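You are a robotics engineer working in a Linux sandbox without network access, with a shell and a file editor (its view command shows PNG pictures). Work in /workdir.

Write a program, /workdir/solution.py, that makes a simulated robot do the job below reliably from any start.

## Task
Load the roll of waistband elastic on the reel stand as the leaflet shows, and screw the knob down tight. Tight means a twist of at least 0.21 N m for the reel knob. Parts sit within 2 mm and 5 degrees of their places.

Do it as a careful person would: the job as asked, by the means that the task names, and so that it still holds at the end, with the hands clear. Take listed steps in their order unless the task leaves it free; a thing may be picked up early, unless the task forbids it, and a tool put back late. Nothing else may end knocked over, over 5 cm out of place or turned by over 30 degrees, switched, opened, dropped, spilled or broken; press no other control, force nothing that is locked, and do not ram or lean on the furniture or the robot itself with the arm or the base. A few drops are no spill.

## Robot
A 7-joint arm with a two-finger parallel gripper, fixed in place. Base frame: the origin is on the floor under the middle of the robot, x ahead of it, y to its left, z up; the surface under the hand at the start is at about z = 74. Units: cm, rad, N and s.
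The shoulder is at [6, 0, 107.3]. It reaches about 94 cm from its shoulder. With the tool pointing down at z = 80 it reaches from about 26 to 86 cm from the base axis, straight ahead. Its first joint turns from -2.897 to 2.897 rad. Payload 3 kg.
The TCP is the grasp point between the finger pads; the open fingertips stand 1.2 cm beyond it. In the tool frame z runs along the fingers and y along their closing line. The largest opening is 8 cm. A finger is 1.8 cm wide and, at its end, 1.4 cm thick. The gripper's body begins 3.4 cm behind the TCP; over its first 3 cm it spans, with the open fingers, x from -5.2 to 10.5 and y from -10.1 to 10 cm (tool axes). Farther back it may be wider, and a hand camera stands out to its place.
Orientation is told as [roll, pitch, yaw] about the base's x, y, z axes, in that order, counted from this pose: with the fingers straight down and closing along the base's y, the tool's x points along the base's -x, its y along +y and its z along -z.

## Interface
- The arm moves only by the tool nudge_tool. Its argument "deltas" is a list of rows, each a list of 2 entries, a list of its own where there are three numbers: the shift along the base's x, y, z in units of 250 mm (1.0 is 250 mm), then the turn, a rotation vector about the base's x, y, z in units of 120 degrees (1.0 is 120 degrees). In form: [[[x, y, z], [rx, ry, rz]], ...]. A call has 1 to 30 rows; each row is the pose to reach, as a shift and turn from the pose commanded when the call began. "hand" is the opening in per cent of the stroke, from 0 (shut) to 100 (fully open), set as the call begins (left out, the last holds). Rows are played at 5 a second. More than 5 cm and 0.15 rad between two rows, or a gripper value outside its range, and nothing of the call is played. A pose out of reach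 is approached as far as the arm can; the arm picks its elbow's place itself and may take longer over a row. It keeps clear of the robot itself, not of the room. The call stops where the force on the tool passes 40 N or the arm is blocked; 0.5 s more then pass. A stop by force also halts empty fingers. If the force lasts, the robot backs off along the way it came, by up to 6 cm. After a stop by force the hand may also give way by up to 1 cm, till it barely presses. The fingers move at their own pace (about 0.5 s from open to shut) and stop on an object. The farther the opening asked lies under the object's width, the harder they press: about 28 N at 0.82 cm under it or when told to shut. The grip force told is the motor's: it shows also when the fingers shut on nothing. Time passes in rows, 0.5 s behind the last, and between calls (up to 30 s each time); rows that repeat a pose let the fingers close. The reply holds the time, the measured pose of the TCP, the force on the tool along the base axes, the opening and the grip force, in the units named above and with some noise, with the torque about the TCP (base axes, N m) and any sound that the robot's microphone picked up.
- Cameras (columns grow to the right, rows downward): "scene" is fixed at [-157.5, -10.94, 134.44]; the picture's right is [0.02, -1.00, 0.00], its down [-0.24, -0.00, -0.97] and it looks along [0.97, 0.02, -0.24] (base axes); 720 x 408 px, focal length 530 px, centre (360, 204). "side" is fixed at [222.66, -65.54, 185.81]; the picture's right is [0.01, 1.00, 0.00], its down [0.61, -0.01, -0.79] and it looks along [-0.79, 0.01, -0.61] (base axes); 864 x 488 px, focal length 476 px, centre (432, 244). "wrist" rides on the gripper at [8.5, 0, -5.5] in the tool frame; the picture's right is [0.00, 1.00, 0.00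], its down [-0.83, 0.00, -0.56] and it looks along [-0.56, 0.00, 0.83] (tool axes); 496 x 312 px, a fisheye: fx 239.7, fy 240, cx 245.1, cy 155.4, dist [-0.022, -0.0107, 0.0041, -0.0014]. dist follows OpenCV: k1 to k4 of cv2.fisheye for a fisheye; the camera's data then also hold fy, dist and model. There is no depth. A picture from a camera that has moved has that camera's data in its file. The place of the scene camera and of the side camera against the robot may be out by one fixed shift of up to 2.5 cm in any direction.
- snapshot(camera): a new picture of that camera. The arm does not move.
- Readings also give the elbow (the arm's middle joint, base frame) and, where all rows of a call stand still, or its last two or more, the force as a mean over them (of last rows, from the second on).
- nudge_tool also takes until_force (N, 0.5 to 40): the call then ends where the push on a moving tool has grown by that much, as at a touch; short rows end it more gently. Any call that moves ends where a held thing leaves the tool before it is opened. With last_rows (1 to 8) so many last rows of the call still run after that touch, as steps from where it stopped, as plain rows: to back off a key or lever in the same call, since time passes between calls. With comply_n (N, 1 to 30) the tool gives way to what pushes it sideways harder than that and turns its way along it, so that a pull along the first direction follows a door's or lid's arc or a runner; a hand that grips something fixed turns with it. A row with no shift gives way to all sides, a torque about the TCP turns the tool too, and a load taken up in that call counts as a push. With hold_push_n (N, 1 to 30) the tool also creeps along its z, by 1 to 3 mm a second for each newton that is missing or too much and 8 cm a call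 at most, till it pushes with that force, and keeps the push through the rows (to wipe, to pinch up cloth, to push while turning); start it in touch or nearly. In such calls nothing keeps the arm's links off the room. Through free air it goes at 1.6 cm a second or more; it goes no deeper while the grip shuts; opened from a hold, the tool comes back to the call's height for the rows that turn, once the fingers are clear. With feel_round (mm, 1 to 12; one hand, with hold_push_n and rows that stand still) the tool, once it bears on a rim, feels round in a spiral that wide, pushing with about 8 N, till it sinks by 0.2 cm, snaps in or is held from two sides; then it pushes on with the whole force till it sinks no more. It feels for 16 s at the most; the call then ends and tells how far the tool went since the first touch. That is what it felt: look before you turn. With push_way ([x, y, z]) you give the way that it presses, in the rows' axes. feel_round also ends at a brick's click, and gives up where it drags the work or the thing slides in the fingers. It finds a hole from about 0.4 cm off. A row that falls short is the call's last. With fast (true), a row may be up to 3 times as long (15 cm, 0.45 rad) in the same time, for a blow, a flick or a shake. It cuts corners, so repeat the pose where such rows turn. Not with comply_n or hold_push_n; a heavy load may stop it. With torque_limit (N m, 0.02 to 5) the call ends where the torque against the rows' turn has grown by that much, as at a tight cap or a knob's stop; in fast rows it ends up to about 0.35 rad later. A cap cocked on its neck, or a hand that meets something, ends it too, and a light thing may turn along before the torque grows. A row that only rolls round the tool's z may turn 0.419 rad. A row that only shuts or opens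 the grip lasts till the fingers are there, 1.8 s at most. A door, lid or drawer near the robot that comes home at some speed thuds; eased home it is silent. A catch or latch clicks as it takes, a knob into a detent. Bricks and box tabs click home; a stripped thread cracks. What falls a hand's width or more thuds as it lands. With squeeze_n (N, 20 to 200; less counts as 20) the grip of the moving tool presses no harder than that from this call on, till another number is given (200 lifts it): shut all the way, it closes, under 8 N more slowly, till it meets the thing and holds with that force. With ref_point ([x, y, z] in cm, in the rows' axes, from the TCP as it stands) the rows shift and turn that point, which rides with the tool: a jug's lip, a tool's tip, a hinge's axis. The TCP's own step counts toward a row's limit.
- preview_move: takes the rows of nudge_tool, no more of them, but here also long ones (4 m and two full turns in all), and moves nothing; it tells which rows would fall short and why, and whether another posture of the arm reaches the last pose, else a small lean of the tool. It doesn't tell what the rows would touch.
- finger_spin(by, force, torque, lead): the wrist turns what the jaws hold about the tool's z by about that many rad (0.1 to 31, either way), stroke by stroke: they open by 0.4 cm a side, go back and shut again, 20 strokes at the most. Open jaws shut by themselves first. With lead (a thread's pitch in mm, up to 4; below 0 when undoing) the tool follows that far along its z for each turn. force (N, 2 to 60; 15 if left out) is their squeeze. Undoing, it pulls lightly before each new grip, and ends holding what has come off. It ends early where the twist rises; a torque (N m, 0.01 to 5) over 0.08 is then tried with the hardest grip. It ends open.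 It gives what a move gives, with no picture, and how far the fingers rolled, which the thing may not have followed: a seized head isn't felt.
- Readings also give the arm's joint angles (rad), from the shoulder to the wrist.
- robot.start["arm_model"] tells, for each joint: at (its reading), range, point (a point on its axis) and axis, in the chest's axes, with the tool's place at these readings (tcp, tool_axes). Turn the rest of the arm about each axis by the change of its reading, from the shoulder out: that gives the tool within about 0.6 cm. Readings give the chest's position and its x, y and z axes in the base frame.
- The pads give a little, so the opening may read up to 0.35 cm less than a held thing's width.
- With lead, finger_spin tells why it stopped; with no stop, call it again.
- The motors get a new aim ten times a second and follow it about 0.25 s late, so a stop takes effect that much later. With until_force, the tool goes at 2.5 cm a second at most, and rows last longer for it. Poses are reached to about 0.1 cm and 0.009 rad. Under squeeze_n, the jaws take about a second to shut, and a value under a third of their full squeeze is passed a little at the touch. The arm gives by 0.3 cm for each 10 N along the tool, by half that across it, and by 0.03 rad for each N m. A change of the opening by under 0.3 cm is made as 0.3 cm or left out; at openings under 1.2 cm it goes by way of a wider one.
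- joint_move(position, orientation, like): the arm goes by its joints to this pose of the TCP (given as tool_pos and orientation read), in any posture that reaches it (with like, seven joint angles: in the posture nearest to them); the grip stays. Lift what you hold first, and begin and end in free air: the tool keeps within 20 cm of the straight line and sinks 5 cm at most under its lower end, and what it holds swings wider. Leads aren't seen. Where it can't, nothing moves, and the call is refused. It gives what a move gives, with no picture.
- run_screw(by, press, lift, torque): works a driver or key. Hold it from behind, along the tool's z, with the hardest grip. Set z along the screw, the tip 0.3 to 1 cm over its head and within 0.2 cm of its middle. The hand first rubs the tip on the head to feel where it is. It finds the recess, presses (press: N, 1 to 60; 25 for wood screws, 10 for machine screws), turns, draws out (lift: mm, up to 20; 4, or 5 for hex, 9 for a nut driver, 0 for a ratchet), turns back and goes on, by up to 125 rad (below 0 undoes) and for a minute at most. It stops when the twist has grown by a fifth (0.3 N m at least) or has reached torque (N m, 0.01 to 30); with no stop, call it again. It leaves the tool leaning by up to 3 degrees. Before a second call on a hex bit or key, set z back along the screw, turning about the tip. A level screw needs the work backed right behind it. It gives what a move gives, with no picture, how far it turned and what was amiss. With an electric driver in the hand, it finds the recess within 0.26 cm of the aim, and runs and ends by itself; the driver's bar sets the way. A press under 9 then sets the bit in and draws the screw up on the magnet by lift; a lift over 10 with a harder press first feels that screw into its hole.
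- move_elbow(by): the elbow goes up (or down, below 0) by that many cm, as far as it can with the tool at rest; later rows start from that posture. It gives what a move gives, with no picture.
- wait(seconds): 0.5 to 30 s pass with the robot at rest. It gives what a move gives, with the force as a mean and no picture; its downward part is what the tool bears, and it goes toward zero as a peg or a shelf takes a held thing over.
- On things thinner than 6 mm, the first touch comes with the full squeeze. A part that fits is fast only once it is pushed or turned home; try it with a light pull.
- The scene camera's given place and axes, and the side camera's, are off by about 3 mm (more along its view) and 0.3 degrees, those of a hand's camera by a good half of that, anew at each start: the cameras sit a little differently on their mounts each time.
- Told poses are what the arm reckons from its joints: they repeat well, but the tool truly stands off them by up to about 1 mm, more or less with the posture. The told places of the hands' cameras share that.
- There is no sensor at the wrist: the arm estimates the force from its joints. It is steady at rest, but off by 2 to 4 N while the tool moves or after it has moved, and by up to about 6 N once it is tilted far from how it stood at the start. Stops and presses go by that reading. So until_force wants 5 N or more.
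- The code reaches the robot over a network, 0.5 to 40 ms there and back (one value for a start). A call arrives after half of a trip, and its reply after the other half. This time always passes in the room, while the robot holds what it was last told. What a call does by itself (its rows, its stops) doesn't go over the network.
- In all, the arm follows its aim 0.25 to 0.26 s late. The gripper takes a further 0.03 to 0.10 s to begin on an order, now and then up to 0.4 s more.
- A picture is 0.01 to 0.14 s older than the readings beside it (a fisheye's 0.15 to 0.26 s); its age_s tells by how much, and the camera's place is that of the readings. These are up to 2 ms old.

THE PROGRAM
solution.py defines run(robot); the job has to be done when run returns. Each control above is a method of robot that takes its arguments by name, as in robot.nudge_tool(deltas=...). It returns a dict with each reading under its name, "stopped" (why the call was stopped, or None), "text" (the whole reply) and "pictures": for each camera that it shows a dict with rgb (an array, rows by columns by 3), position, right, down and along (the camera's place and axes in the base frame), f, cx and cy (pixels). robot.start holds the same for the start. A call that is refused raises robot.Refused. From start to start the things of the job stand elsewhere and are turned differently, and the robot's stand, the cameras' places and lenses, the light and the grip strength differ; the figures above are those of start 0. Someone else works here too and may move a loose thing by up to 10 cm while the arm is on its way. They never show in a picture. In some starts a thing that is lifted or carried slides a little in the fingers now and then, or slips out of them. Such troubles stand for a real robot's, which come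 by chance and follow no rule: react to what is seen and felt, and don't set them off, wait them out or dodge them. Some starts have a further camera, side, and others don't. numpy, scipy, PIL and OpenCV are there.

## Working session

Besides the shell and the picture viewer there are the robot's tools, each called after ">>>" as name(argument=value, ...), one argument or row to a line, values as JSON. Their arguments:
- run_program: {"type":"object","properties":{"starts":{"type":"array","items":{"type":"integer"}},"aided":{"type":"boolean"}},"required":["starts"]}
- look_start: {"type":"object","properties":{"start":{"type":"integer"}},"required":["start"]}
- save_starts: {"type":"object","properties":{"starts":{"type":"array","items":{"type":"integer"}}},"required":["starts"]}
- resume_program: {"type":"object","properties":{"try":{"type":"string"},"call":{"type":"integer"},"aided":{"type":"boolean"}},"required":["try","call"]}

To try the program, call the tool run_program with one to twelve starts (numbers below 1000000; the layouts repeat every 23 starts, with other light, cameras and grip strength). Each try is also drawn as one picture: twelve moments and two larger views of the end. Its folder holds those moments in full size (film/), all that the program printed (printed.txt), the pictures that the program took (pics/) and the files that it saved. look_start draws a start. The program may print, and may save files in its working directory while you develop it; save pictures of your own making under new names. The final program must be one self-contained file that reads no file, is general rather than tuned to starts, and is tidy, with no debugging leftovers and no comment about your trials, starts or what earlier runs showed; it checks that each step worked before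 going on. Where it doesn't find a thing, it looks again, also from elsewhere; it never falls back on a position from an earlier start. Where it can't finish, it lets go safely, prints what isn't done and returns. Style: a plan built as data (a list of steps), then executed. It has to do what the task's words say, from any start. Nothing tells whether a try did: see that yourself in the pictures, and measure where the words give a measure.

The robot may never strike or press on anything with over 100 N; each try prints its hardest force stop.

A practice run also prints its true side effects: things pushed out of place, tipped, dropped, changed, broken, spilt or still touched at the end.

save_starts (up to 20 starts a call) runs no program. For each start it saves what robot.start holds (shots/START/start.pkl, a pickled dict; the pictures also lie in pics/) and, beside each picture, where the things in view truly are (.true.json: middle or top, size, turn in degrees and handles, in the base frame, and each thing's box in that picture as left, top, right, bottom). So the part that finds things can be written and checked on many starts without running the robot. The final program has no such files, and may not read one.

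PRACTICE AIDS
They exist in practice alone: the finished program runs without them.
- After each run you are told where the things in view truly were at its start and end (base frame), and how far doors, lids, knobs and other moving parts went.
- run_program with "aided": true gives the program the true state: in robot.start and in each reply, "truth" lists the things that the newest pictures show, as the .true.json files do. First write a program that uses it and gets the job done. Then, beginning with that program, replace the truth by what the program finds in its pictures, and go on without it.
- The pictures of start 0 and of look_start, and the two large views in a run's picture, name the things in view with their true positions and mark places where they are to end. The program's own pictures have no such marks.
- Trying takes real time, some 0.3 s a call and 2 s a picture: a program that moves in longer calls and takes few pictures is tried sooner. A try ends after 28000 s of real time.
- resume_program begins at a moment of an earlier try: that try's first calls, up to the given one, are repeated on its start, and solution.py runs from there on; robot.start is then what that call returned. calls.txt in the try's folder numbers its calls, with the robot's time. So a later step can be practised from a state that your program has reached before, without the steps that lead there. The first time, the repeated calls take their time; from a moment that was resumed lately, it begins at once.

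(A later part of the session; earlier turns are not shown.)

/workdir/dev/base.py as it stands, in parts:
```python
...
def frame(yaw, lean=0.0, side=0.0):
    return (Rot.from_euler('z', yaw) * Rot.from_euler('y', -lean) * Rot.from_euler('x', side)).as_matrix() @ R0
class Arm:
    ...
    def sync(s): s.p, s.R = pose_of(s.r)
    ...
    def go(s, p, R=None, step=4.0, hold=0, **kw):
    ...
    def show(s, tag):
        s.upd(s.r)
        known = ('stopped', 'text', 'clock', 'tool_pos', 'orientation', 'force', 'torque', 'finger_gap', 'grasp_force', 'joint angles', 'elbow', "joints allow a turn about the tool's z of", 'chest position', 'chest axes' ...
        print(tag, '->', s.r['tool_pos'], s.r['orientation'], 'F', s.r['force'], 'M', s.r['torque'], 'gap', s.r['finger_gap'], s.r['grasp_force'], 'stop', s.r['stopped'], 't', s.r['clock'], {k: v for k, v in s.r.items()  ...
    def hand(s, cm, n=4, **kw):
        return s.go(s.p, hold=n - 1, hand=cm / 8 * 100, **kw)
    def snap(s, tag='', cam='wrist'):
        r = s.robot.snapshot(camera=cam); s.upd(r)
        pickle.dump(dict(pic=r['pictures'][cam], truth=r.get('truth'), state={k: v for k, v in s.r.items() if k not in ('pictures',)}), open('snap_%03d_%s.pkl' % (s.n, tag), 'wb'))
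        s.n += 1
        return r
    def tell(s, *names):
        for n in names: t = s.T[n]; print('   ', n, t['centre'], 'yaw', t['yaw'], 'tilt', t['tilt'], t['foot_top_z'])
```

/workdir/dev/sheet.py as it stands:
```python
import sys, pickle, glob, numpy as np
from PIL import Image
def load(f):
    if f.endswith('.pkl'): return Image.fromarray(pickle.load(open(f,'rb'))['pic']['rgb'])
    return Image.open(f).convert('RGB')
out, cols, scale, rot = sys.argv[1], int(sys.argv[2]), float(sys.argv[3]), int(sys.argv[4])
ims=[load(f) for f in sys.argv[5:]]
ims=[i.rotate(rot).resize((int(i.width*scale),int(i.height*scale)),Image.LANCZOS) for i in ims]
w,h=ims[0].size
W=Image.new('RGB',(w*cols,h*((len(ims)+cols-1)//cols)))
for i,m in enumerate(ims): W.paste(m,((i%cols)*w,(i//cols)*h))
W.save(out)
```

```bash
cd /workdir; cut -c1-260 runs/006_start20/printed.txt | head -150; python3 dev/sheet.py /tmp/b.png 6 0.66 0 runs/006_start20/snap_0*.pkl
```

```text
go [ 55 -25 100] {} -> [55.03, -25.04, 100.02] [0.001, 0.002, 0.0] F [-2.0, 1.7, 2.4] M [-0.13, 0.0, 0.12] gap 8.0 0.0 stop None t 1.3 {}
go [50.5  3.7 88. ] {'hand': 75.0} -> [50.5, 3.79, 87.96] [0.002, -0.004, 0.082] F [-0.9, -0.4, 2.3] M [0.08, -0.03, -0.01] gap 6.02 0.1 stop None t 3.5 {}
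go [50.5  3.7 80.4] {} -> [50.52, 3.68, 80.38] [0.004, -0.002, 0.082] F [-0.7, -0.4, 1.5] M [0.1, 0.03, -0.01] gap 6.02 0.1 stop None t 4.8 {}
go [50.5  3.7 77.5] {'until_force': 8} -> [50.45, 3.64, 77.48] [0.004, -0.002, 0.082] F [-1.1, 0.4, 1.9] M [0.02, 0.1, 0.05] gap 6.02 0.0 stop None t 6.5 {}
go [50.5  3.7 77.5] {'hand': 0.0} -> [50.48, 3.65, 77.46] [0.004, -0.002, 0.082] F [-0.8, -0.7, 2.6] M [0.15, 0.04, 0.02] gap 2.66 28.2 stop None t 8.4 {}
    lower flange [50.5, 3.6, 76.1] yaw -19.0 tilt 0 [74.8, 77.4]
go [50.5  3.7 79.5] {} -> [50.47, 3.74, 79.5] [0.004, -0.002, 0.082] F [-1.1, 0.9, -0.5] M [-0.06, 0.09, -0.07] gap 2.66 28.3 stop None t 9.3 {}
go [50.5  3.7 88. ] {} -> [50.48, 3.69, 88.0] [0.004, -0.002, 0.082] F [-0.7, 0.4, -0.5] M [0.05, 0.1, -0.04] gap 2.66 27.9 stop None t 10.9 {}
    lower flange [50.5, 3.7, 86.6] yaw -19.0 tilt 0 [85.3, 87.9]
go [ 60.3 -24.1  88. ] {} -> [60.32, -24.12, 87.99] [0.0, 0.002, -0.416] F [-0.6, 0.0, 1.3] M [0.14, 0.08, -0.06] gap 2.66 28.4 stop None t 13.4 {}
    lower flange [60.3, -24.2, 86.6] yaw -47.0 tilt 0 [85.3, 88.0]
    reel stand [60.3, -24.1, 78.4] yaw -83.0 tilt 0 [74.0, 82.8]
go [ 60.3 -24.1  86. ] {'until_force': 8} -> [60.28, -24.16, 85.97] [0.0, 0.002, -0.416] F [-0.6, -0.2, 1.6] M [0.05, 0.09, 0.17] gap 2.66 28.2 stop None t 15.1 {}
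    lower flange [60.3, -24.2, 84.6] yaw -47.0 tilt 0 [83.3, 86.0]
    reel stand [60.3, -24.1, 78.4] yaw -83.0 tilt 0 [74.0, 82.8]
go [ 60.3 -24.1  79.6] {'until_force': 8} -> [60.32, -24.1, 79.65] [0.002, 0.002, -0.416] F [-0.6, 1.4, 2.8] M [-0.02, 0.08, 0.17] gap 2.66 27.8 stop stopped in row 22: the force on the tool changed by as much as was asked; the commanded pose now lies on the r
    lower flange [60.3, -24.1, 78.3] yaw -47.0 tilt 0 [77.0, 79.6]
    reel stand [60.3, -24.1, 78.4] yaw -83.0 tilt 0 [74.0, 82.8]
go [ 60.32 -24.1   79.65] {'hand': 62.5} -> [60.31, -24.1, 79.65] [0.002, 0.002, -0.416] F [-0.6, 1.1, 2.7] M [-0.04, 0.12, 0.17] gap 4.96 0.0 stop None t 22.3 {}
    lower flange [60.3, -24.1, 78.3] yaw -47.0 tilt 0 [77.0, 79.6]
    reel stand [60.3, -24.1, 78.4] yaw -83.0 tilt 0 [74.0, 82.8]
go [ 60.3 -24.1  88. ] {} -> [60.28, -24.08, 88.0] [0.002, 0.002, -0.416] F [-1.1, 0.6, -0.1] M [0.03, 0.01, -0.01] gap 4.96 0.1 stop None t 24.5 {}
    lower flange [60.3, -24.1, 78.3] yaw -47.0 tilt 0 [77.0, 79.6]
    reel stand [60.3, -24.1, 78.4] yaw -83.0 tilt 0 [74.0, 82.8]
go [ 53.5 -41.   88. ] {'hand': 93.75} -> [53.48, -41.04, 87.93] [0.0, 0.0, -0.712] F [-1.2, 2.5, 0.8] M [-0.26, 0.14, 0.01] gap 7.46 0.1 stop None t 26.0 {}
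go [ 53.5 -41.   80.3] {} -> [53.51, -41.03, 80.31] [-0.002, -0.002, -0.71] F [0.7, -1.2, 0.9] M [0.21, 0.23, 0.16] gap 7.46 0.1 stop None t 27.3 {}
go [ 53.5 -41.   77.2] {'until_force': 8} -> [53.47, -41.01, 77.19] [-0.002, -0.002, -0.712] F [-2.2, 0.0, 3.3] M [0.07, -0.04, 0.17] gap 7.46 0.1 stop None t 29.1 {}
go [ 53.5 -41.   77.2] {'hand': 0.0} -> [53.47, -41.01, 77.2] [-0.002, -0.002, -0.712] F [-1.7, 0.2, 3.5] M [0.04, 0.03, 0.14] gap 4.86 28.9 stop None t 31.0 {}
    reel core [53.5, -41.0, 76.1] yaw -90.0 tilt 0 [74.8, 77.3]
go [ 53.5 -41.   79.2] {} -> [53.45, -41.03, 79.24] [-0.002, -0.003, -0.71] F [-1.1, 0.6, 0.1] M [-0.02, 0.09, -0.13] gap 4.86 27.8 stop None t 31.9 {}
go [ 53.5 -41.   88. ] {} -> [53.46, -41.03, 88.0] [-0.002, -0.002, -0.712] F [-1.5, 0.0, 0.3] M [-0.07, -0.04, -0.02] gap 4.86 27.9 stop None t 33.5 {}
    reel core [53.5, -41.0, 86.8] yaw -90.0 tilt 0 [85.6, 88.1]
go [ 60.3 -24.1  88. ] {} -> [60.31, -24.09, 88.04] [0.002, 0.0, -0.424] F [-1.4, -0.1, 1.1] M [-0.02, 0.04, -0.01] gap 4.86 27.9 stop None t 35.4 {}
    reel core [60.3, -24.1, 86.9] yaw -73.0 tilt 0 [85.6, 88.1]
    reel stand [60.3, -24.1, 78.4] yaw -83.0 tilt 0 [74.0, 82.8]
go [ 60.3 -24.1  82.5] {'until_force': 8} -> [60.27, -24.13, 82.49] [0.0, 0.0, -0.415] F [-0.2, 0.7, 0.4] M [0.06, 0.17, 0.15] gap 4.86 28.3 stop None t 38.5 {}
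    reel core [60.3, -24.1, 81.3] yaw -73.0 tilt 0 [80.1, 82.6]
    reel stand [60.3, -24.1, 78.4] yaw -83.0 tilt 0 [74.0, 82.8]
go [ 60.3 -24.1  79.6] {'until_force': 8} -> [60.27, -24.17, 79.7] [0.0, 0.0, -0.417] F [0.2, 0.2, 3.8] M [0.05, 0.13, 0.11] gap 4.83 28.1 stop None t 41.1 {}
    reel core [60.3, -24.2, 78.6] yaw -73.0 tilt 0 [77.3, 79.8]
    reel stand [60.3, -24.1, 78.4] yaw -83.0 tilt 0 [74.0, 82.8]
go [ 60.3 -24.1  79.6] {'hand': 87.5} -> [60.28, -24.14, 79.6] [0.0, 0.0, -0.417] F [-1.2, 1.2, 1.8] M [0.06, 0.0, 0.04] gap 7.04 0.0 stop None t 43.0 {}
    reel core [60.3, -24.2, 78.5] yaw -73.0 tilt 0 [77.3, 79.8]
    reel stand [60.3, -24.1, 78.4] yaw -83.0 tilt 0 [74.0, 82.8]
go [ 60.3 -24.1  88. ] {} -> [60.27, -24.15, 87.99] [0.0, 0.0, -0.417] F [-0.7, -0.5, -0.5] M [0.15, 0.15, -0.02] gap 7.04 0.0 stop None t 45.1 {}
    reel core [60.3, -24.2, 78.5] yaw -73.0 tilt 0 [77.3, 79.8]
    reel stand [60.3, -24.1, 78.4] yaw -83.0 tilt 0 [74.0, 82.8]
go [ 66.39 -48.69  88.  ] {'hand': 57.49999999999999} -> [66.32, -48.65, 87.99] [-0.004, 0.002, -2.25] F [1.2, 1.5, 1.5] M [-0.17, 0.33, 0.15] gap 4.64 0.1 stop None t 48.9 {}
go [ 66.39 -48.69  80.3 ] {} -> [66.4, -48.71, 80.3] [-0.002, 0.002, -2.246] F [-1.1, 0.3, 0.6] M [0.12, 0.05, 0.0] gap 4.64 0.1 stop None t 50.2 {}
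go [ 66.39 -48.69  77.5 ] {'until_force': 8} -> [66.41, -48.7, 77.54] [-0.002, 0.002, -2.246] F [-0.4, -0.2, 1.4] M [0.19, 0.11, 0.1] gap 4.64 0.0 stop None t 51.9 {}
go [ 66.39 -48.69  77.5 ] {'hand': 0.0} -> [66.4, -48.69, 77.54] [-0.002, 0.002, -2.246] F [-0.2, -0.2, 1.3] M [0.17, 0.15, 0.11] gap 3.07 27.8 stop None t 53.8 {}
    elastic roll [69.5, -51.2, 76.0] yaw -175.0 tilt 0 [74.8, 77.3]
go [ 66.39 -48.69  79.5 ] {} -> [66.31, -48.69, 79.45] [-0.003, 0.002, -2.246] F [-1.5, 0.8, -1.2] M [-0.01, -0.01, -0.03] gap 3.07 28.1 stop None t 54.7 {}
go [ 66.39 -48.69  88.  ] {} -> [66.39, -48.67, 87.99] [-0.003, 0.002, -2.246] F [-1.7, -0.8, 0.5] M [0.17, 0.01, 0.02] gap 3.07 27.7 stop None t 56.2 {}
    elastic roll [69.5, -51.2, 86.5] yaw -175.0 tilt 0 [85.2, 87.8]
go [ 56.64 -22.48  88.  ] {} -> [56.62, -22.49, 88.01] [0.002, 0.0, -1.992] F [0.0, 0.2, -0.2] M [0.0, 0.17, -0.05] gap 3.07 28.2 stop None t 58.6 {}
    elastic roll [60.3, -24.1, 86.5] yaw -161.0 tilt 0 [85.2, 87.8]
    reel stand [60.3, -24.1, 78.4] yaw -83.0 tilt 0 [74.0, 82.8]
go [ 56.64 -22.48  83.  ] {'until_force': 8} -> [56.63, -22.5, 82.99] [-0.002, -0.002, -1.991] F [-0.4, 2.3, -0.4] M [-0.05, 0.24, 0.19] gap 3.07 28.1 stop None t 61.5 {}
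    elastic roll [60.3, -24.1, 81.5] yaw -161.0 tilt 0 [80.2, 82.8]
    reel stand [60.3, -24.1, 78.4] yaw -83.0 tilt 0 [74.0, 82.8]
go [ 56.64 -22.48  80.9 ] {'until_force': 8} -> [56.67, -22.47, 82.42] [0.0, -0.005, -1.994] F [0.4, 0.7, -0.3] M [-0.01, 0.18, 0.08] gap 3.07 27.6 stop stopped in row 5: the force on the tool changed by as much as was asked; the commanded pose now lies on the
    elastic roll [60.3, -24.1, 80.9] yaw -161.0 tilt 1 [79.6, 82.3]
    reel stand [60.3, -24.1, 78.4] yaw -83.0 tilt 0 [74.0, 82.8]
go [ 56.67 -22.47  82.42] {'hand': 45.0} -> [56.68, -22.48, 82.42] [0.0, -0.005, -1.994] F [0.3, 0.5, 0.7] M [-0.02, 0.14, 0.08] gap 3.55 0.0 stop None t 64.7 {}
    elastic roll [60.3, -24.2, 78.5] yaw -161.0 tilt 0 [77.3, 79.8]
    reel stand [60.3, -24.1, 78.4] yaw -83.0 tilt 0 [74.0, 82.8]
go [ 56.64 -22.48  88.  ] {} -> [56.62, -22.51, 88.02] [0.0, -0.005, -1.994] F [-1.9, 1.4, -1.3] M [-0.08, 0.13, -0.02] gap 3.55 0.0 stop None t 66.4 {}
    elastic roll [60.3, -24.2, 78.5] yaw -161.0 tilt 0 [77.3, 79.8]
    reel stand [60.3, -24.1, 78.4] yaw -83.0 tilt 0 [74.0, 82.8]
go [70.5 -4.5 88. ] {'hand': 75.0} -> [70.47, -4.6, 88.07] [-0.005, 0.004, -0.065] F [-0.4, -0.2, 0.3] M [0.07, 0.09, 0.0] gap 5.95 0.1 stop None t 70.3 {}
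go [70.5 -4.5 79.9] {} -> [70.47, -4.49, 79.93] [-0.003, 0.004, -0.067] F [-0.3, 0.5, 0.8] M [0.11, 0.17, 0.01] gap 5.95 0.0 stop None t 71.9 {}
go [70.5 -4.5 76.9] {'until_force': 8} -> [70.5, -4.51, 76.96] [-0.003, 0.004, -0.067] F [-1.9, -0.7, 2.6] M [0.2, -0.04, 0.11] gap 5.95 0.0 stop None t 73.6 {}
go [70.5 -4.5 76.9] {'hand': 0.0} -> [70.5, -4.5, 76.94] [-0.003, 0.004, -0.067] F [-2.0, -0.9, 2.5] M [0.22, -0.05, 0.11] gap 0.0 21.3 stop None t 75.7 {}
    upper flange [64.9, -6.0, 75.8] yaw -91.0 tilt 0 [74.8, 76.9]
go [70.5 -4.5 78.9] {} -> [70.45, -4.52, 78.84] [-0.003, 0.004, -0.067] F [-1.1, -0.1, -0.5] M [-0.01, 0.04, 0.1] gap 0.0 21.3 stop None t 76.7 {}
go [70.5 -4.5 88. ] {} -> [70.46, -4.57, 88.02] [-0.003, 0.004, -0.068] F [0.0, -0.7, -0.4] M [0.15, 0.13, -0.17] gap 0.0 21.3 stop None t 78.2 {}
    upper flange [64.9, -6.0, 75.8] yaw -91.0 tilt 0 [74.8, 76.9]
go [ 60.3 -24.1  88. ] {} -> [60.28, -24.1, 88.06] [-0.002, 0.003, -0.41] F [-1.4, 0.8, -1.2] M [0.15, 0.02, -0.02] gap 0.0 21.3 stop None t 80.3 {}
    upper flange [64.9, -6.0, 75.8] yaw -91.0 tilt 0 [74.8, 76.9]
    reel stand [60.3, -24.1, 78.4] yaw -83.0 tilt 0 [74.0, 82.8]
go [ 60.3 -24.1  85.4] {'until_force': 8} -> [60.27, -24.12, 85.41] [-0.002, 0.003, -0.41] F [-0.2, 0.1, 1.5] M [0.13, 0.05, 0.18] gap 0.0 21.4 stop None t 82.3 {}
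    upper flange [64.9, -6.0, 75.8] yaw -91.0 tilt 0 [74.8, 76.9]
    reel stand [60.3, -24.1, 78.4] yaw -83.0 tilt 0 [74.0, 82.8]
go [ 60.3 -24.1  81.8] {'until_force': 8} -> [60.3, -24.06, 84.01] [-0.002, 0.003, -0.41] F [-1.9, 1.6, 1.9] M [-0.05, 0.02, 0.1] gap 0.0 20.8 stop stopped in row 7: the force on the tool changed by as much as was asked; the commanded pose now lies on the row'
    upper flange [64.9, -6.0, 75.8] yaw -91.0 tilt 0 [74.8, 76.9]
    reel stand [60.3, -24.1, 78.4] yaw -83.0 tilt 0 [74.0, 82.8]
go [ 60.3  -24.06  84.01] {'hand': 62.5} -> [60.27, -24.12, 83.99] [-0.002, 0.003, -0.408] F [1.0, 0.2, 1.7] M [0.13, 0.26, 0.03] gap 5.02 0.1 stop None t 86.2 {}
    upper flange [64.9, -6.0, 75.8] yaw -91.0 tilt 0 [74.8, 76.9]
    reel stand [60.3, -24.1, 78.4] yaw -83.0 tilt 0 [74.0, 82.8]
go [ 60.3 -24.1  88. ] {} -> [60.24, -24.16, 88.04] [-0.002, 0.003, -0.408] F [-0.3, -0.8, 0.3] M [0.1, 0.09, -0.05] gap 5.02 0.2 stop None t 87.8 {}
    upper flange [64.9, -6.0, 75.8] yaw -91.0 tilt 0 [74.8, 76.9]
    reel stand [60.3, -24.1, 78.4] yaw -83.0 tilt 0 [74.0, 82.8]
go [ 53.5 -49.   88. ] {'hand': 75.0} -> [53.4, -49.08, 88.0] [-0.002, 0.002, -0.806] F [-2.0, 0.2, 0.2] M [0.13, 0.02, 0.0] gap 6.02 0.2 stop None t 89.8 {}
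go [ 53.5 -49.   79.9] {} -> [53.49, -49.04, 79.88] [-0.002, 0.002, -0.804] F [-1.1, 0.6, -0.1] M [0.11, 0.01, 0.04] gap 6.02 0.0 stop None t 91.3 {}
go [ 53.5 -49.   76.8] {'until_force': 8} -> [53.47, -49.07, 76.83] [-0.002, 0.002, -0.804] F [0.3, 0.5, 2.3] M [0.04, 0.14, 0.17] gap 6.02 0.1 stop None t 93.1 {}
go [ 53.5 -49.   76.8] {'hand': 0.0} -> [53.48, -49.06, 76.8] [-0.002, 0.002, -0.804] F [0.7, 0.4, 2.5] M [0.07, 0.18, 0.18] gap 3.04 28.5 stop None t 95.0 {}
    reel knob [53.4, -49.0, 75.9] yaw -90.0 tilt 0 [74.8, 76.9]
go [ 53.5 -49.   78.8] {} -> [53.42, -49.07, 78.73] [-0.002, 0.002, -0.804] F [-1.6, 2.1, -0.2] M [-0.09, -0.04, 0.08] gap 3.04 27.6 stop None t 95.9 {}
go [ 53.5 -49.   88. ] {} -> [53.48, -49.07, 87.98] [-0.002, 0.002, -0.804] F [-1.1, 1.7, 1.3] M [-0.05, 0.05, -0.07] gap 3.04 28.2 stop None t 97.5 {}
    reel knob [53.4, -49.1, 87.0] yaw -90.0 tilt 0 [86.0, 88.1]
go [ 60.3 -24.1  88. ] {} -> [60.23, -24.13, 87.98] [0.005, 0.003, -0.424] F [-0.6, -1.6, 0.1] M [0.17, 0.06, -0.05] gap 3.04 27.9 stop None t 99.8 {}
go [ 60.3 -24.1  85.3] {} -> [60.28, -24.16, 85.27] [-0.002, -0.002, -0.424] F [-1.4, 1.2, 1.8] M [-0.04, 0.14, 0.05] gap 3.04 27.7 stop None t 101.3 {}
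    reel knob [60.2, -24.2, 84.3] yaw -69.0 tilt 0 [83.3, 85.4]
    reel stand [60.3, -24.1, 78.4] yaw -83.0 tilt 0 [74.0, 82.8]
go [ 60.3 -24.1  83.7] {'until_force': 6} -> [60.35, -24.06, 84.74] [0.004, -0.005, -0.421] F [1.1, 3.5, 2.4] M [0.0, 0.13, -0.07] gap 3.04 28.4 stop stopped in row 5: the force on the tool changed by as much as was asked; the commanded pose now lies on the ro
    reel knob [60.3, -24.1, 83.7] yaw -69.0 tilt 0 [82.6, 84.7]
    reel stand [60.3, -24.1, 78.4] yaw -83.0 tilt 0 [74.0, 82.8]
spin -> [60.34, -24.05, 84.28] [0.0, -0.002, -2.7] F [0.3, -0.9, 1.4] M [0.23, 0.2, -0.04] gap 4.77 0.1 stop None t 165.1 {'fingers rolled': 17.977, 'strokes': 7}
    reel knob [60.3, -24.1, 83.3] yaw -20.0 tilt 0 [82.3, 84.4]
    reel stand [60.3, -24.1, 78.4] yaw -83.0 tilt 0 [74.0, 82.8]
clock: 165.1
tool_pos: [60.34, -24.05, 84.28]
orientation: [0.0, -0.002, -2.7]
force: [0.3, -0.9, 1.4]
mean force: [0.22, -0.7, 1.46]
torque: [0.23, 0.2, -0.04]
finger_gap: 4.77
grasp_force: 0.1
joint angles: [0.171, 0.572, -0.595, 2.03, 0.497, 0.686, 1.955]
elbow: [29.32, -0.7, 130.2]
chest position: [0.02, -0.01, 107.3]
chest axes: [[1.0, 0.0, 0.0], [0.0, 1.0, 0.0], [0.0, 0.0, 1.0]]
fingers rolled: 17.977
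strokes: 7
go [ 60.3 -24.1  90. ] {} -> [60.33, -24.1, 90.02] [0.0, -0.002, -2.7] F [-0.8, -0.7, -0.2] M [0.1, 0.1, 0.02] gap 4.77 0.2 stop None t 166.4 {}
    reel stand [60.3, -24.1, 78.4] yaw -83.0 tilt 0 [74.0, 82.8]
    lower flange [60.3, -24.1, 78.3] yaw -46.0 tilt 0 [77.0, 79.6]
    reel core [60.3, -24.1, 78.5] yaw -72.0 tilt 0 [77.3, 79.8]
    elastic roll [60.2, -24.2, 78.5] yaw -161.0 tilt 0 [77.3, 79.8]
    upper flange [64.9, -6.0, 75.8] yaw -91.0 tilt 0 [74.8, 76.9]
    reel knob [60.3, -24.1, 83.3] yaw -20.0 tilt 0 [82.3, 84.4]
    flange board [62.5, -4.5, 74.4] yaw -90.0 tilt 0 [74.0, 74.8]
    elastic board [61.0, -44.5, 74.4] yaw -90.0 tilt 0 [74.0, 74.8]
    leaflet [89.5, -24.5, 87.3] yaw -90.0 tilt 0 [74.0, 100.5]
    spindle board [49.0, 4.5, 36.0] yaw -90.0 tilt 0 [34.5, 37.5]
    cone dish [38.0, 9.0, 35.7] yaw -90.0 tilt 0 [35.3, 36.2]
    overlock cone [44.5, -55.5, 40.3] yaw -90.0 tilt 0 [35.3, 45.3]
    cone board [49.0, -54.0, 36.3] yaw -90.0 tilt 0 [34.5, 38.1]
    thread guide bar [49.0, -63.0, 35.9] yaw 0.0 tilt 0 [35.3, 36.5]
```

View /tmp/b.png

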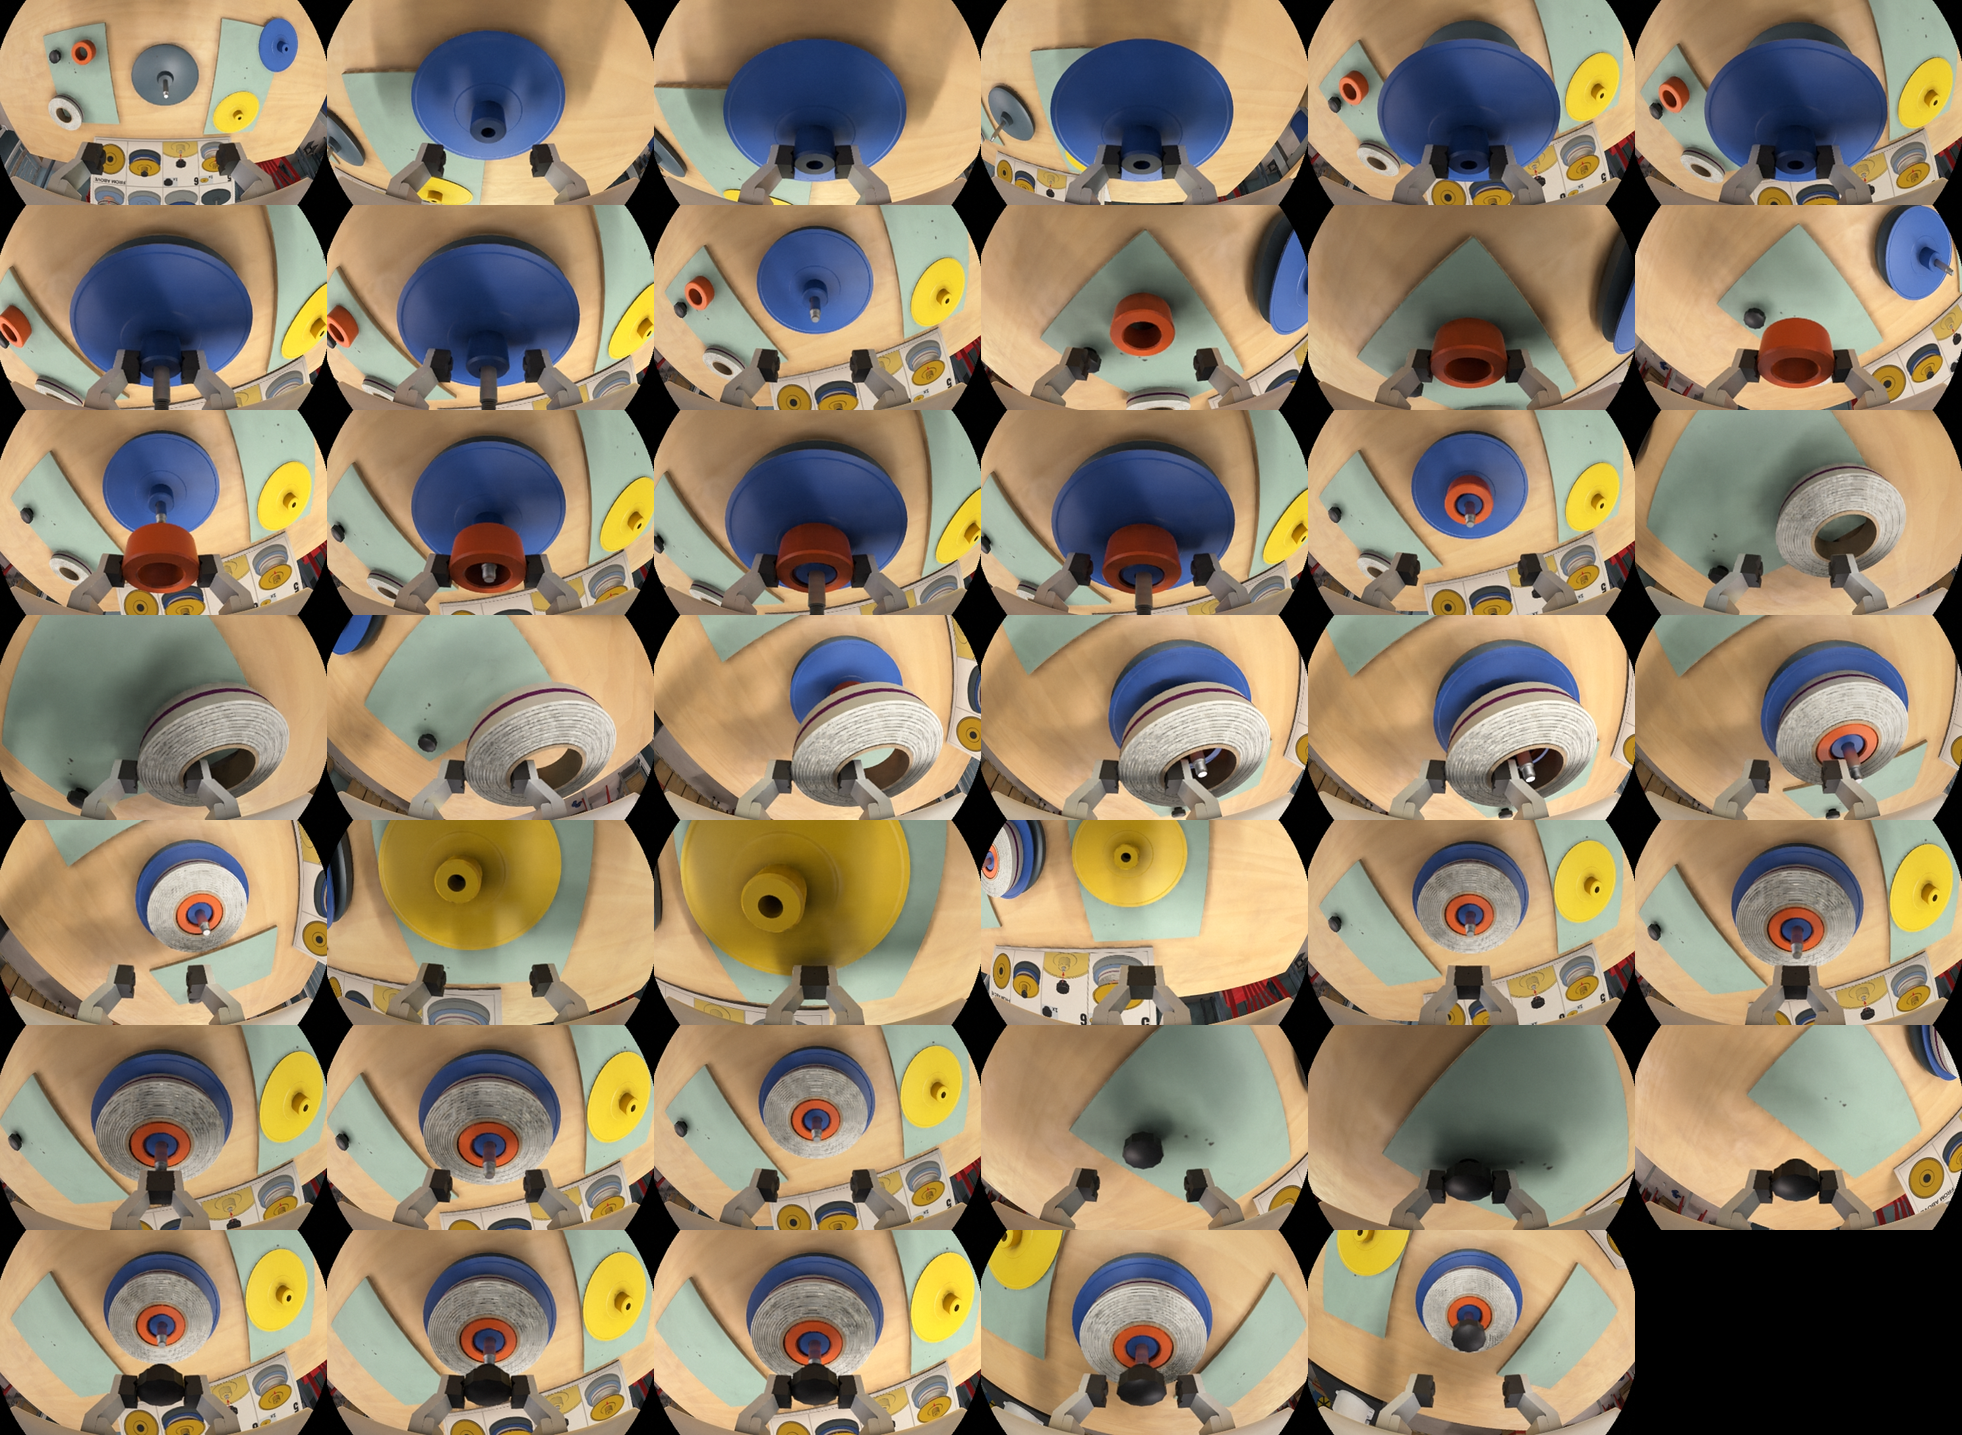

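```bash
cd /workdir; sed -n 45,62p runs/006_start20/calls.txt; ls -la --time-style=full-iso runs/006_start20/ | awk '{print $7,$9}' | sed -n '4,8p;48,52p'; cat dev/base.py > solution.py; cat >> solution.py <<'EOF'
def run(robot):
    a = Arm(robot); T = a.T; a.snap('first')
    def az(c): return np.arctan2(c[1], c[0] - 6)
    g = a.p[:2].copy()
    a.go([*g, 82.6], step=0.2, until_force=8); a.tell('elastic roll')
    a.go(a.p, hold=5, hold_push_n=8, feel_round=3); a.tell('elastic roll'); a.snap('feel'); print(a.r['text'])
    a.go([*a.p[:2], 80.9], step=0.2, until_force=10); a.tell('elastic roll', 'reel stand'); a.snap('down')
    a.hand(3.5, 5); a.tell('elastic roll', 'reel stand'); a.snap('open')
    a.go([*g, 88], step=1.5, hold=2); a.snap('done')
    def pick(n, dz, gap, off=0, yaw=0):
        for z in (88, 81, 81, 80):
            c = np.array(T[n]['centre']); top = T[n]['foot_top_z'][1]; A = az(c)
            g = c[:2] - off * np.array([np.cos(A), np.sin(A)])
            a.go([*g, z], frame(A + yaw), hand=gap / 8 * 100, hold=2); a.snap('pre'); a.tell(n)
        a.go([*g, top + dz], step=0.6, until_force=8)
        a.hand(0, 6); a.tell(n)
        a.go([*g, 88], hold=2); a.snap('held'); a.tell(n)
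    def put(n, z0, z1, gap, off=0, yaw=0):
        c = np.array(T['reel stand']['centre']); A = az(c)
        g = c[:2] - off * np.array([np.cos(A), np.sin(A)])
        a.go([*g, 88], frame(A + yaw), hold=2); a.snap('above'); a.tell(n, 'reel stand')
        a.go([*g, z0], step=1, hold=2, until_force=8); a.snap('near'); a.tell(n, 'reel stand')
        a.go([*g, z1], step=0.3, until_force=8); a.snap('down'); a.tell(n, 'reel stand')
        a.hand(gap, 6); a.snap('open'); a.tell(n, 'reel stand')
        a.go([*g, 88], step=1.5, hold=2); a.snap('done'); a.tell(n, 'reel stand')
    pick('upper flange', 0.0, 6); put('upper flange', 85.4, 81.8, 5)
    pick('reel knob', -0.1, 6)
    c = np.array(T['reel stand']['centre']); A = az(c); g = c[:2]
    a.go([*g, 88], frame(A), hold=2); a.snap('above')
    a.go([*g, 85.3], step=1, hold=2); a.snap('near'); a.tell('reel knob', 'reel stand')
    a.go([*g, 83.7], step=0.15, until_force=6); a.snap('down'); a.tell('reel knob', 'reel stand')
    for k in range(4):
        a.r = robot.finger_spin(by=31, force=15, torque=0.26, lead=1.25); a.sync(); a.show('spin'); a.snap('spun'); a.tell('reel knob', 'reel stand', 'upper flange'); print(a.r['text'])
        if abs(a.r['fingers rolled']) < 10: break
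    a.go([*g, 90], hold=2); a.snap('end'); a.tell('reel knob', 'reel stand', 'upper flange')
EOF
```

```text
45 53.8 s nudge_tool
46 53.8 s snapshot
47 54.7 s nudge_tool
48 56.2 s nudge_tool
49 56.2 s snapshot
50 58.6 s nudge_tool
51 58.6 s snapshot
52 61.5 s nudge_tool
53 61.5 s snapshot
54 63.0 s nudge_tool
55 63.0 s snapshot
56 64.7 s nudge_tool
57 64.7 s snapshot
58 66.4 s nudge_tool
59 66.4 s snapshot
60 70.3 s nudge_tool
61 71.9 s nudge_tool
62 71.9 s snapshot
00:00:00.000000000 calls.txt
15:46:32.916778972 film
00:00:00.000000000 film.png
15:45:48.662239173 pics
15:45:48.669692509 printed.txt
15:45:43.481058118 snap_039_spun.pkl
15:45:48.669692509 snap_040_end.pkl
15:32:46.749551626 solution.py
```

>>> resume_program(
  try="006_start20",
  call=52,
  aided=true,
)

```text
start 20: the program ran to its end; ended at 270 s after 58 calls; force stops 0; side effects: none; picture: runs/007_start20/film.png
truly, at the start (base frame, cm): reel stand middle [60.3, -24.1, 78.4], turned -83.0 degrees; lower flange middle [50.5, 3.7, 76.1], turned -19.0 degrees; reel core middle [53.5, -41.0, 76.0], turned -90.0 degrees; elastic roll middle [69.5, -51.2, 76.0], turned -175.0 degrees; upper flange middle [70.5, -4.5, 75.8], turned -90.0 degrees; reel knob middle [53.5, -49.0, 75.8], turned -90.0 degrees; flange board middle [62.5, -4.5, 74.4], turned -90.0 degrees
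truly, at the end (base frame, cm): reel stand middle [60.4, -24.1, 78.4], turned -83.0 degrees; lower flange middle [60.4, -24.1, 78.3], turned -46.0 degrees; reel core middle [60.4, -24.2, 78.5], turned -72.0 degrees; elastic roll middle [60.4, -24.2, 78.5], turned -160.0 degrees; upper flange middle [60.4, -24.1, 80.8], turned -109.0 degrees; reel knob middle [60.4, -24.1, 82.9], turned -86.0 degrees; flange board middle [62.5, -4.5, 74.4], turned -90.0 degrees; elastic board middle [61.0, -44.5, 74.4], turned -90.0 degrees; leaflet middle [89.5, -24.5, 87.3], turned -90.0 degrees
1, 80.8] yaw -109.0 tilt 0 [79.8, 81.9]
clock: 173.9
tool_pos: [60.44, -24.05, 84.26]
orientation: [0.0, 0.005, -2.696]
force: [0.2, 0.4, -0.2]
mean force: [0.27, 0.49, -0.13]
torque: [0.07, 0.16, -0.05]
finger_gap: 4.77
grasp_force: 0.0
joint angles: [0.171, 0.574, -0.595, 2.03, 0.51, 0.682, 1.943]
elbow: [29.3, -0.71, 130.1]
chest position: [0.02, -0.01, 107.3]
chest axes: [[1.0, 0.0, 0.0], [0.0, 1.0, 0.0], [0.0, 0.0, 1.0]]
fingers rolled: 17.977
strokes: 7
spin -> [60.35, -24.12, 84.0] [0.007, -0.01, -2.703] F [-1.5, 0.5, 1.0] M [0.16, -0.04, 0.16] gap 4.77 0.0 stop None t 235.0 {'fingers rolled': 15.708, 'strokes': 6}
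    reel knob [60.4, -24.1, 83.0] yaw 160.0 tilt 0 [82.0, 84.1]
    reel stand [60.4, -24.1, 78.4] yaw -83.0 tilt 0 [74.0, 82.8]
    upper flange [60.4, -24.1, 80.8] yaw -109.0 tilt 0 [79.8, 81.9]
clock: 235.0
tool_pos: [60.35, -24.12, 84.0]
orientation: [0.007, -0.01, -2.703]
force: [-1.5, 0.5, 1.0]
mean force: [-1.69, 0.6, 1.05]
torque: [0.16, -0.04, 0.16]
finger_gap: 4.77
grasp_force: 0.0
joint angles: [0.161, 0.574, -0.581, 2.032, 0.478, 0.674, 1.972]
elbow: [29.41, -0.8, 130.11]
chest position: [0.02, -0.01, 107.3]
chest axes: [[1.0, 0.0, 0.0], [0.0, 1.0, 0.0], [0.0, 0.0, 1.0]]
fingers rolled: 15.708
strokes: 6
spin -> [60.4, -24.05, 83.88] [-0.002, 0.003, 0.328] F [-1.0, 0.8, 1.2] M [-0.09, 0.04, -0.11] gap 4.77 0.0 stop the twist at the wrist rose to the torque asked for t 269.0 {'fingers rolled': 4.084, 'strokes': 4}
    reel knob [60.4, -24.1, 82.9] yaw -86.0 tilt 0 [81.9, 84.0]
    reel stand [60.4, -24.1, 78.4] yaw -83.0 tilt 0 [74.0, 82.8]
    upper flange [60.4, -24.1, 80.8] yaw -109.0 tilt 0 [79.8, 81.9]
clock: 269.0
tool_pos: [60.4, -24.05, 83.88]
orientation: [-0.002, 0.003, 0.328]
force: [-1.0, 0.8, 1.2]
mean force: [-0.95, 0.61, 1.4]
torque: [-0.09, 0.04, -0.11]
finger_gap: 4.77
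grasp_force: 0.0
joint angles: [-0.405, 0.485, -0.012, 2.049, 0.003, 0.609, -0.745]
elbow: [26.2, -8.82, 131.4]
chest position: [0.02, -0.01, 107.3]
chest axes: [[1.0, 0.0, 0.0], [0.0, 1.0, 0.0], [0.0, 0.0, 1.0]]
fingers rolled: 4.084
strokes: 4
stopped: the twist at the wrist rose to the torque asked for
go [ 60.4 -24.1  90. ] {} -> [60.36, -24.14, 90.02] [-0.002, 0.003, 0.328] F [0.3, 0.8, -0.5] M [0.05, 0.18, -0.08] gap 4.77 0.1 stop None t 270.4 {}
    reel knob [60.4, -24.1, 82.9] yaw -86.0 tilt 0 [81.9, 84.0]
    reel stand [60.4, -24.1, 78.4] yaw -83.0 tilt 0 [74.0, 82.8]
    upper flange [60.4, -24.1, 80.8] yaw -109.0 tilt 0 [79.8, 81.9]
```

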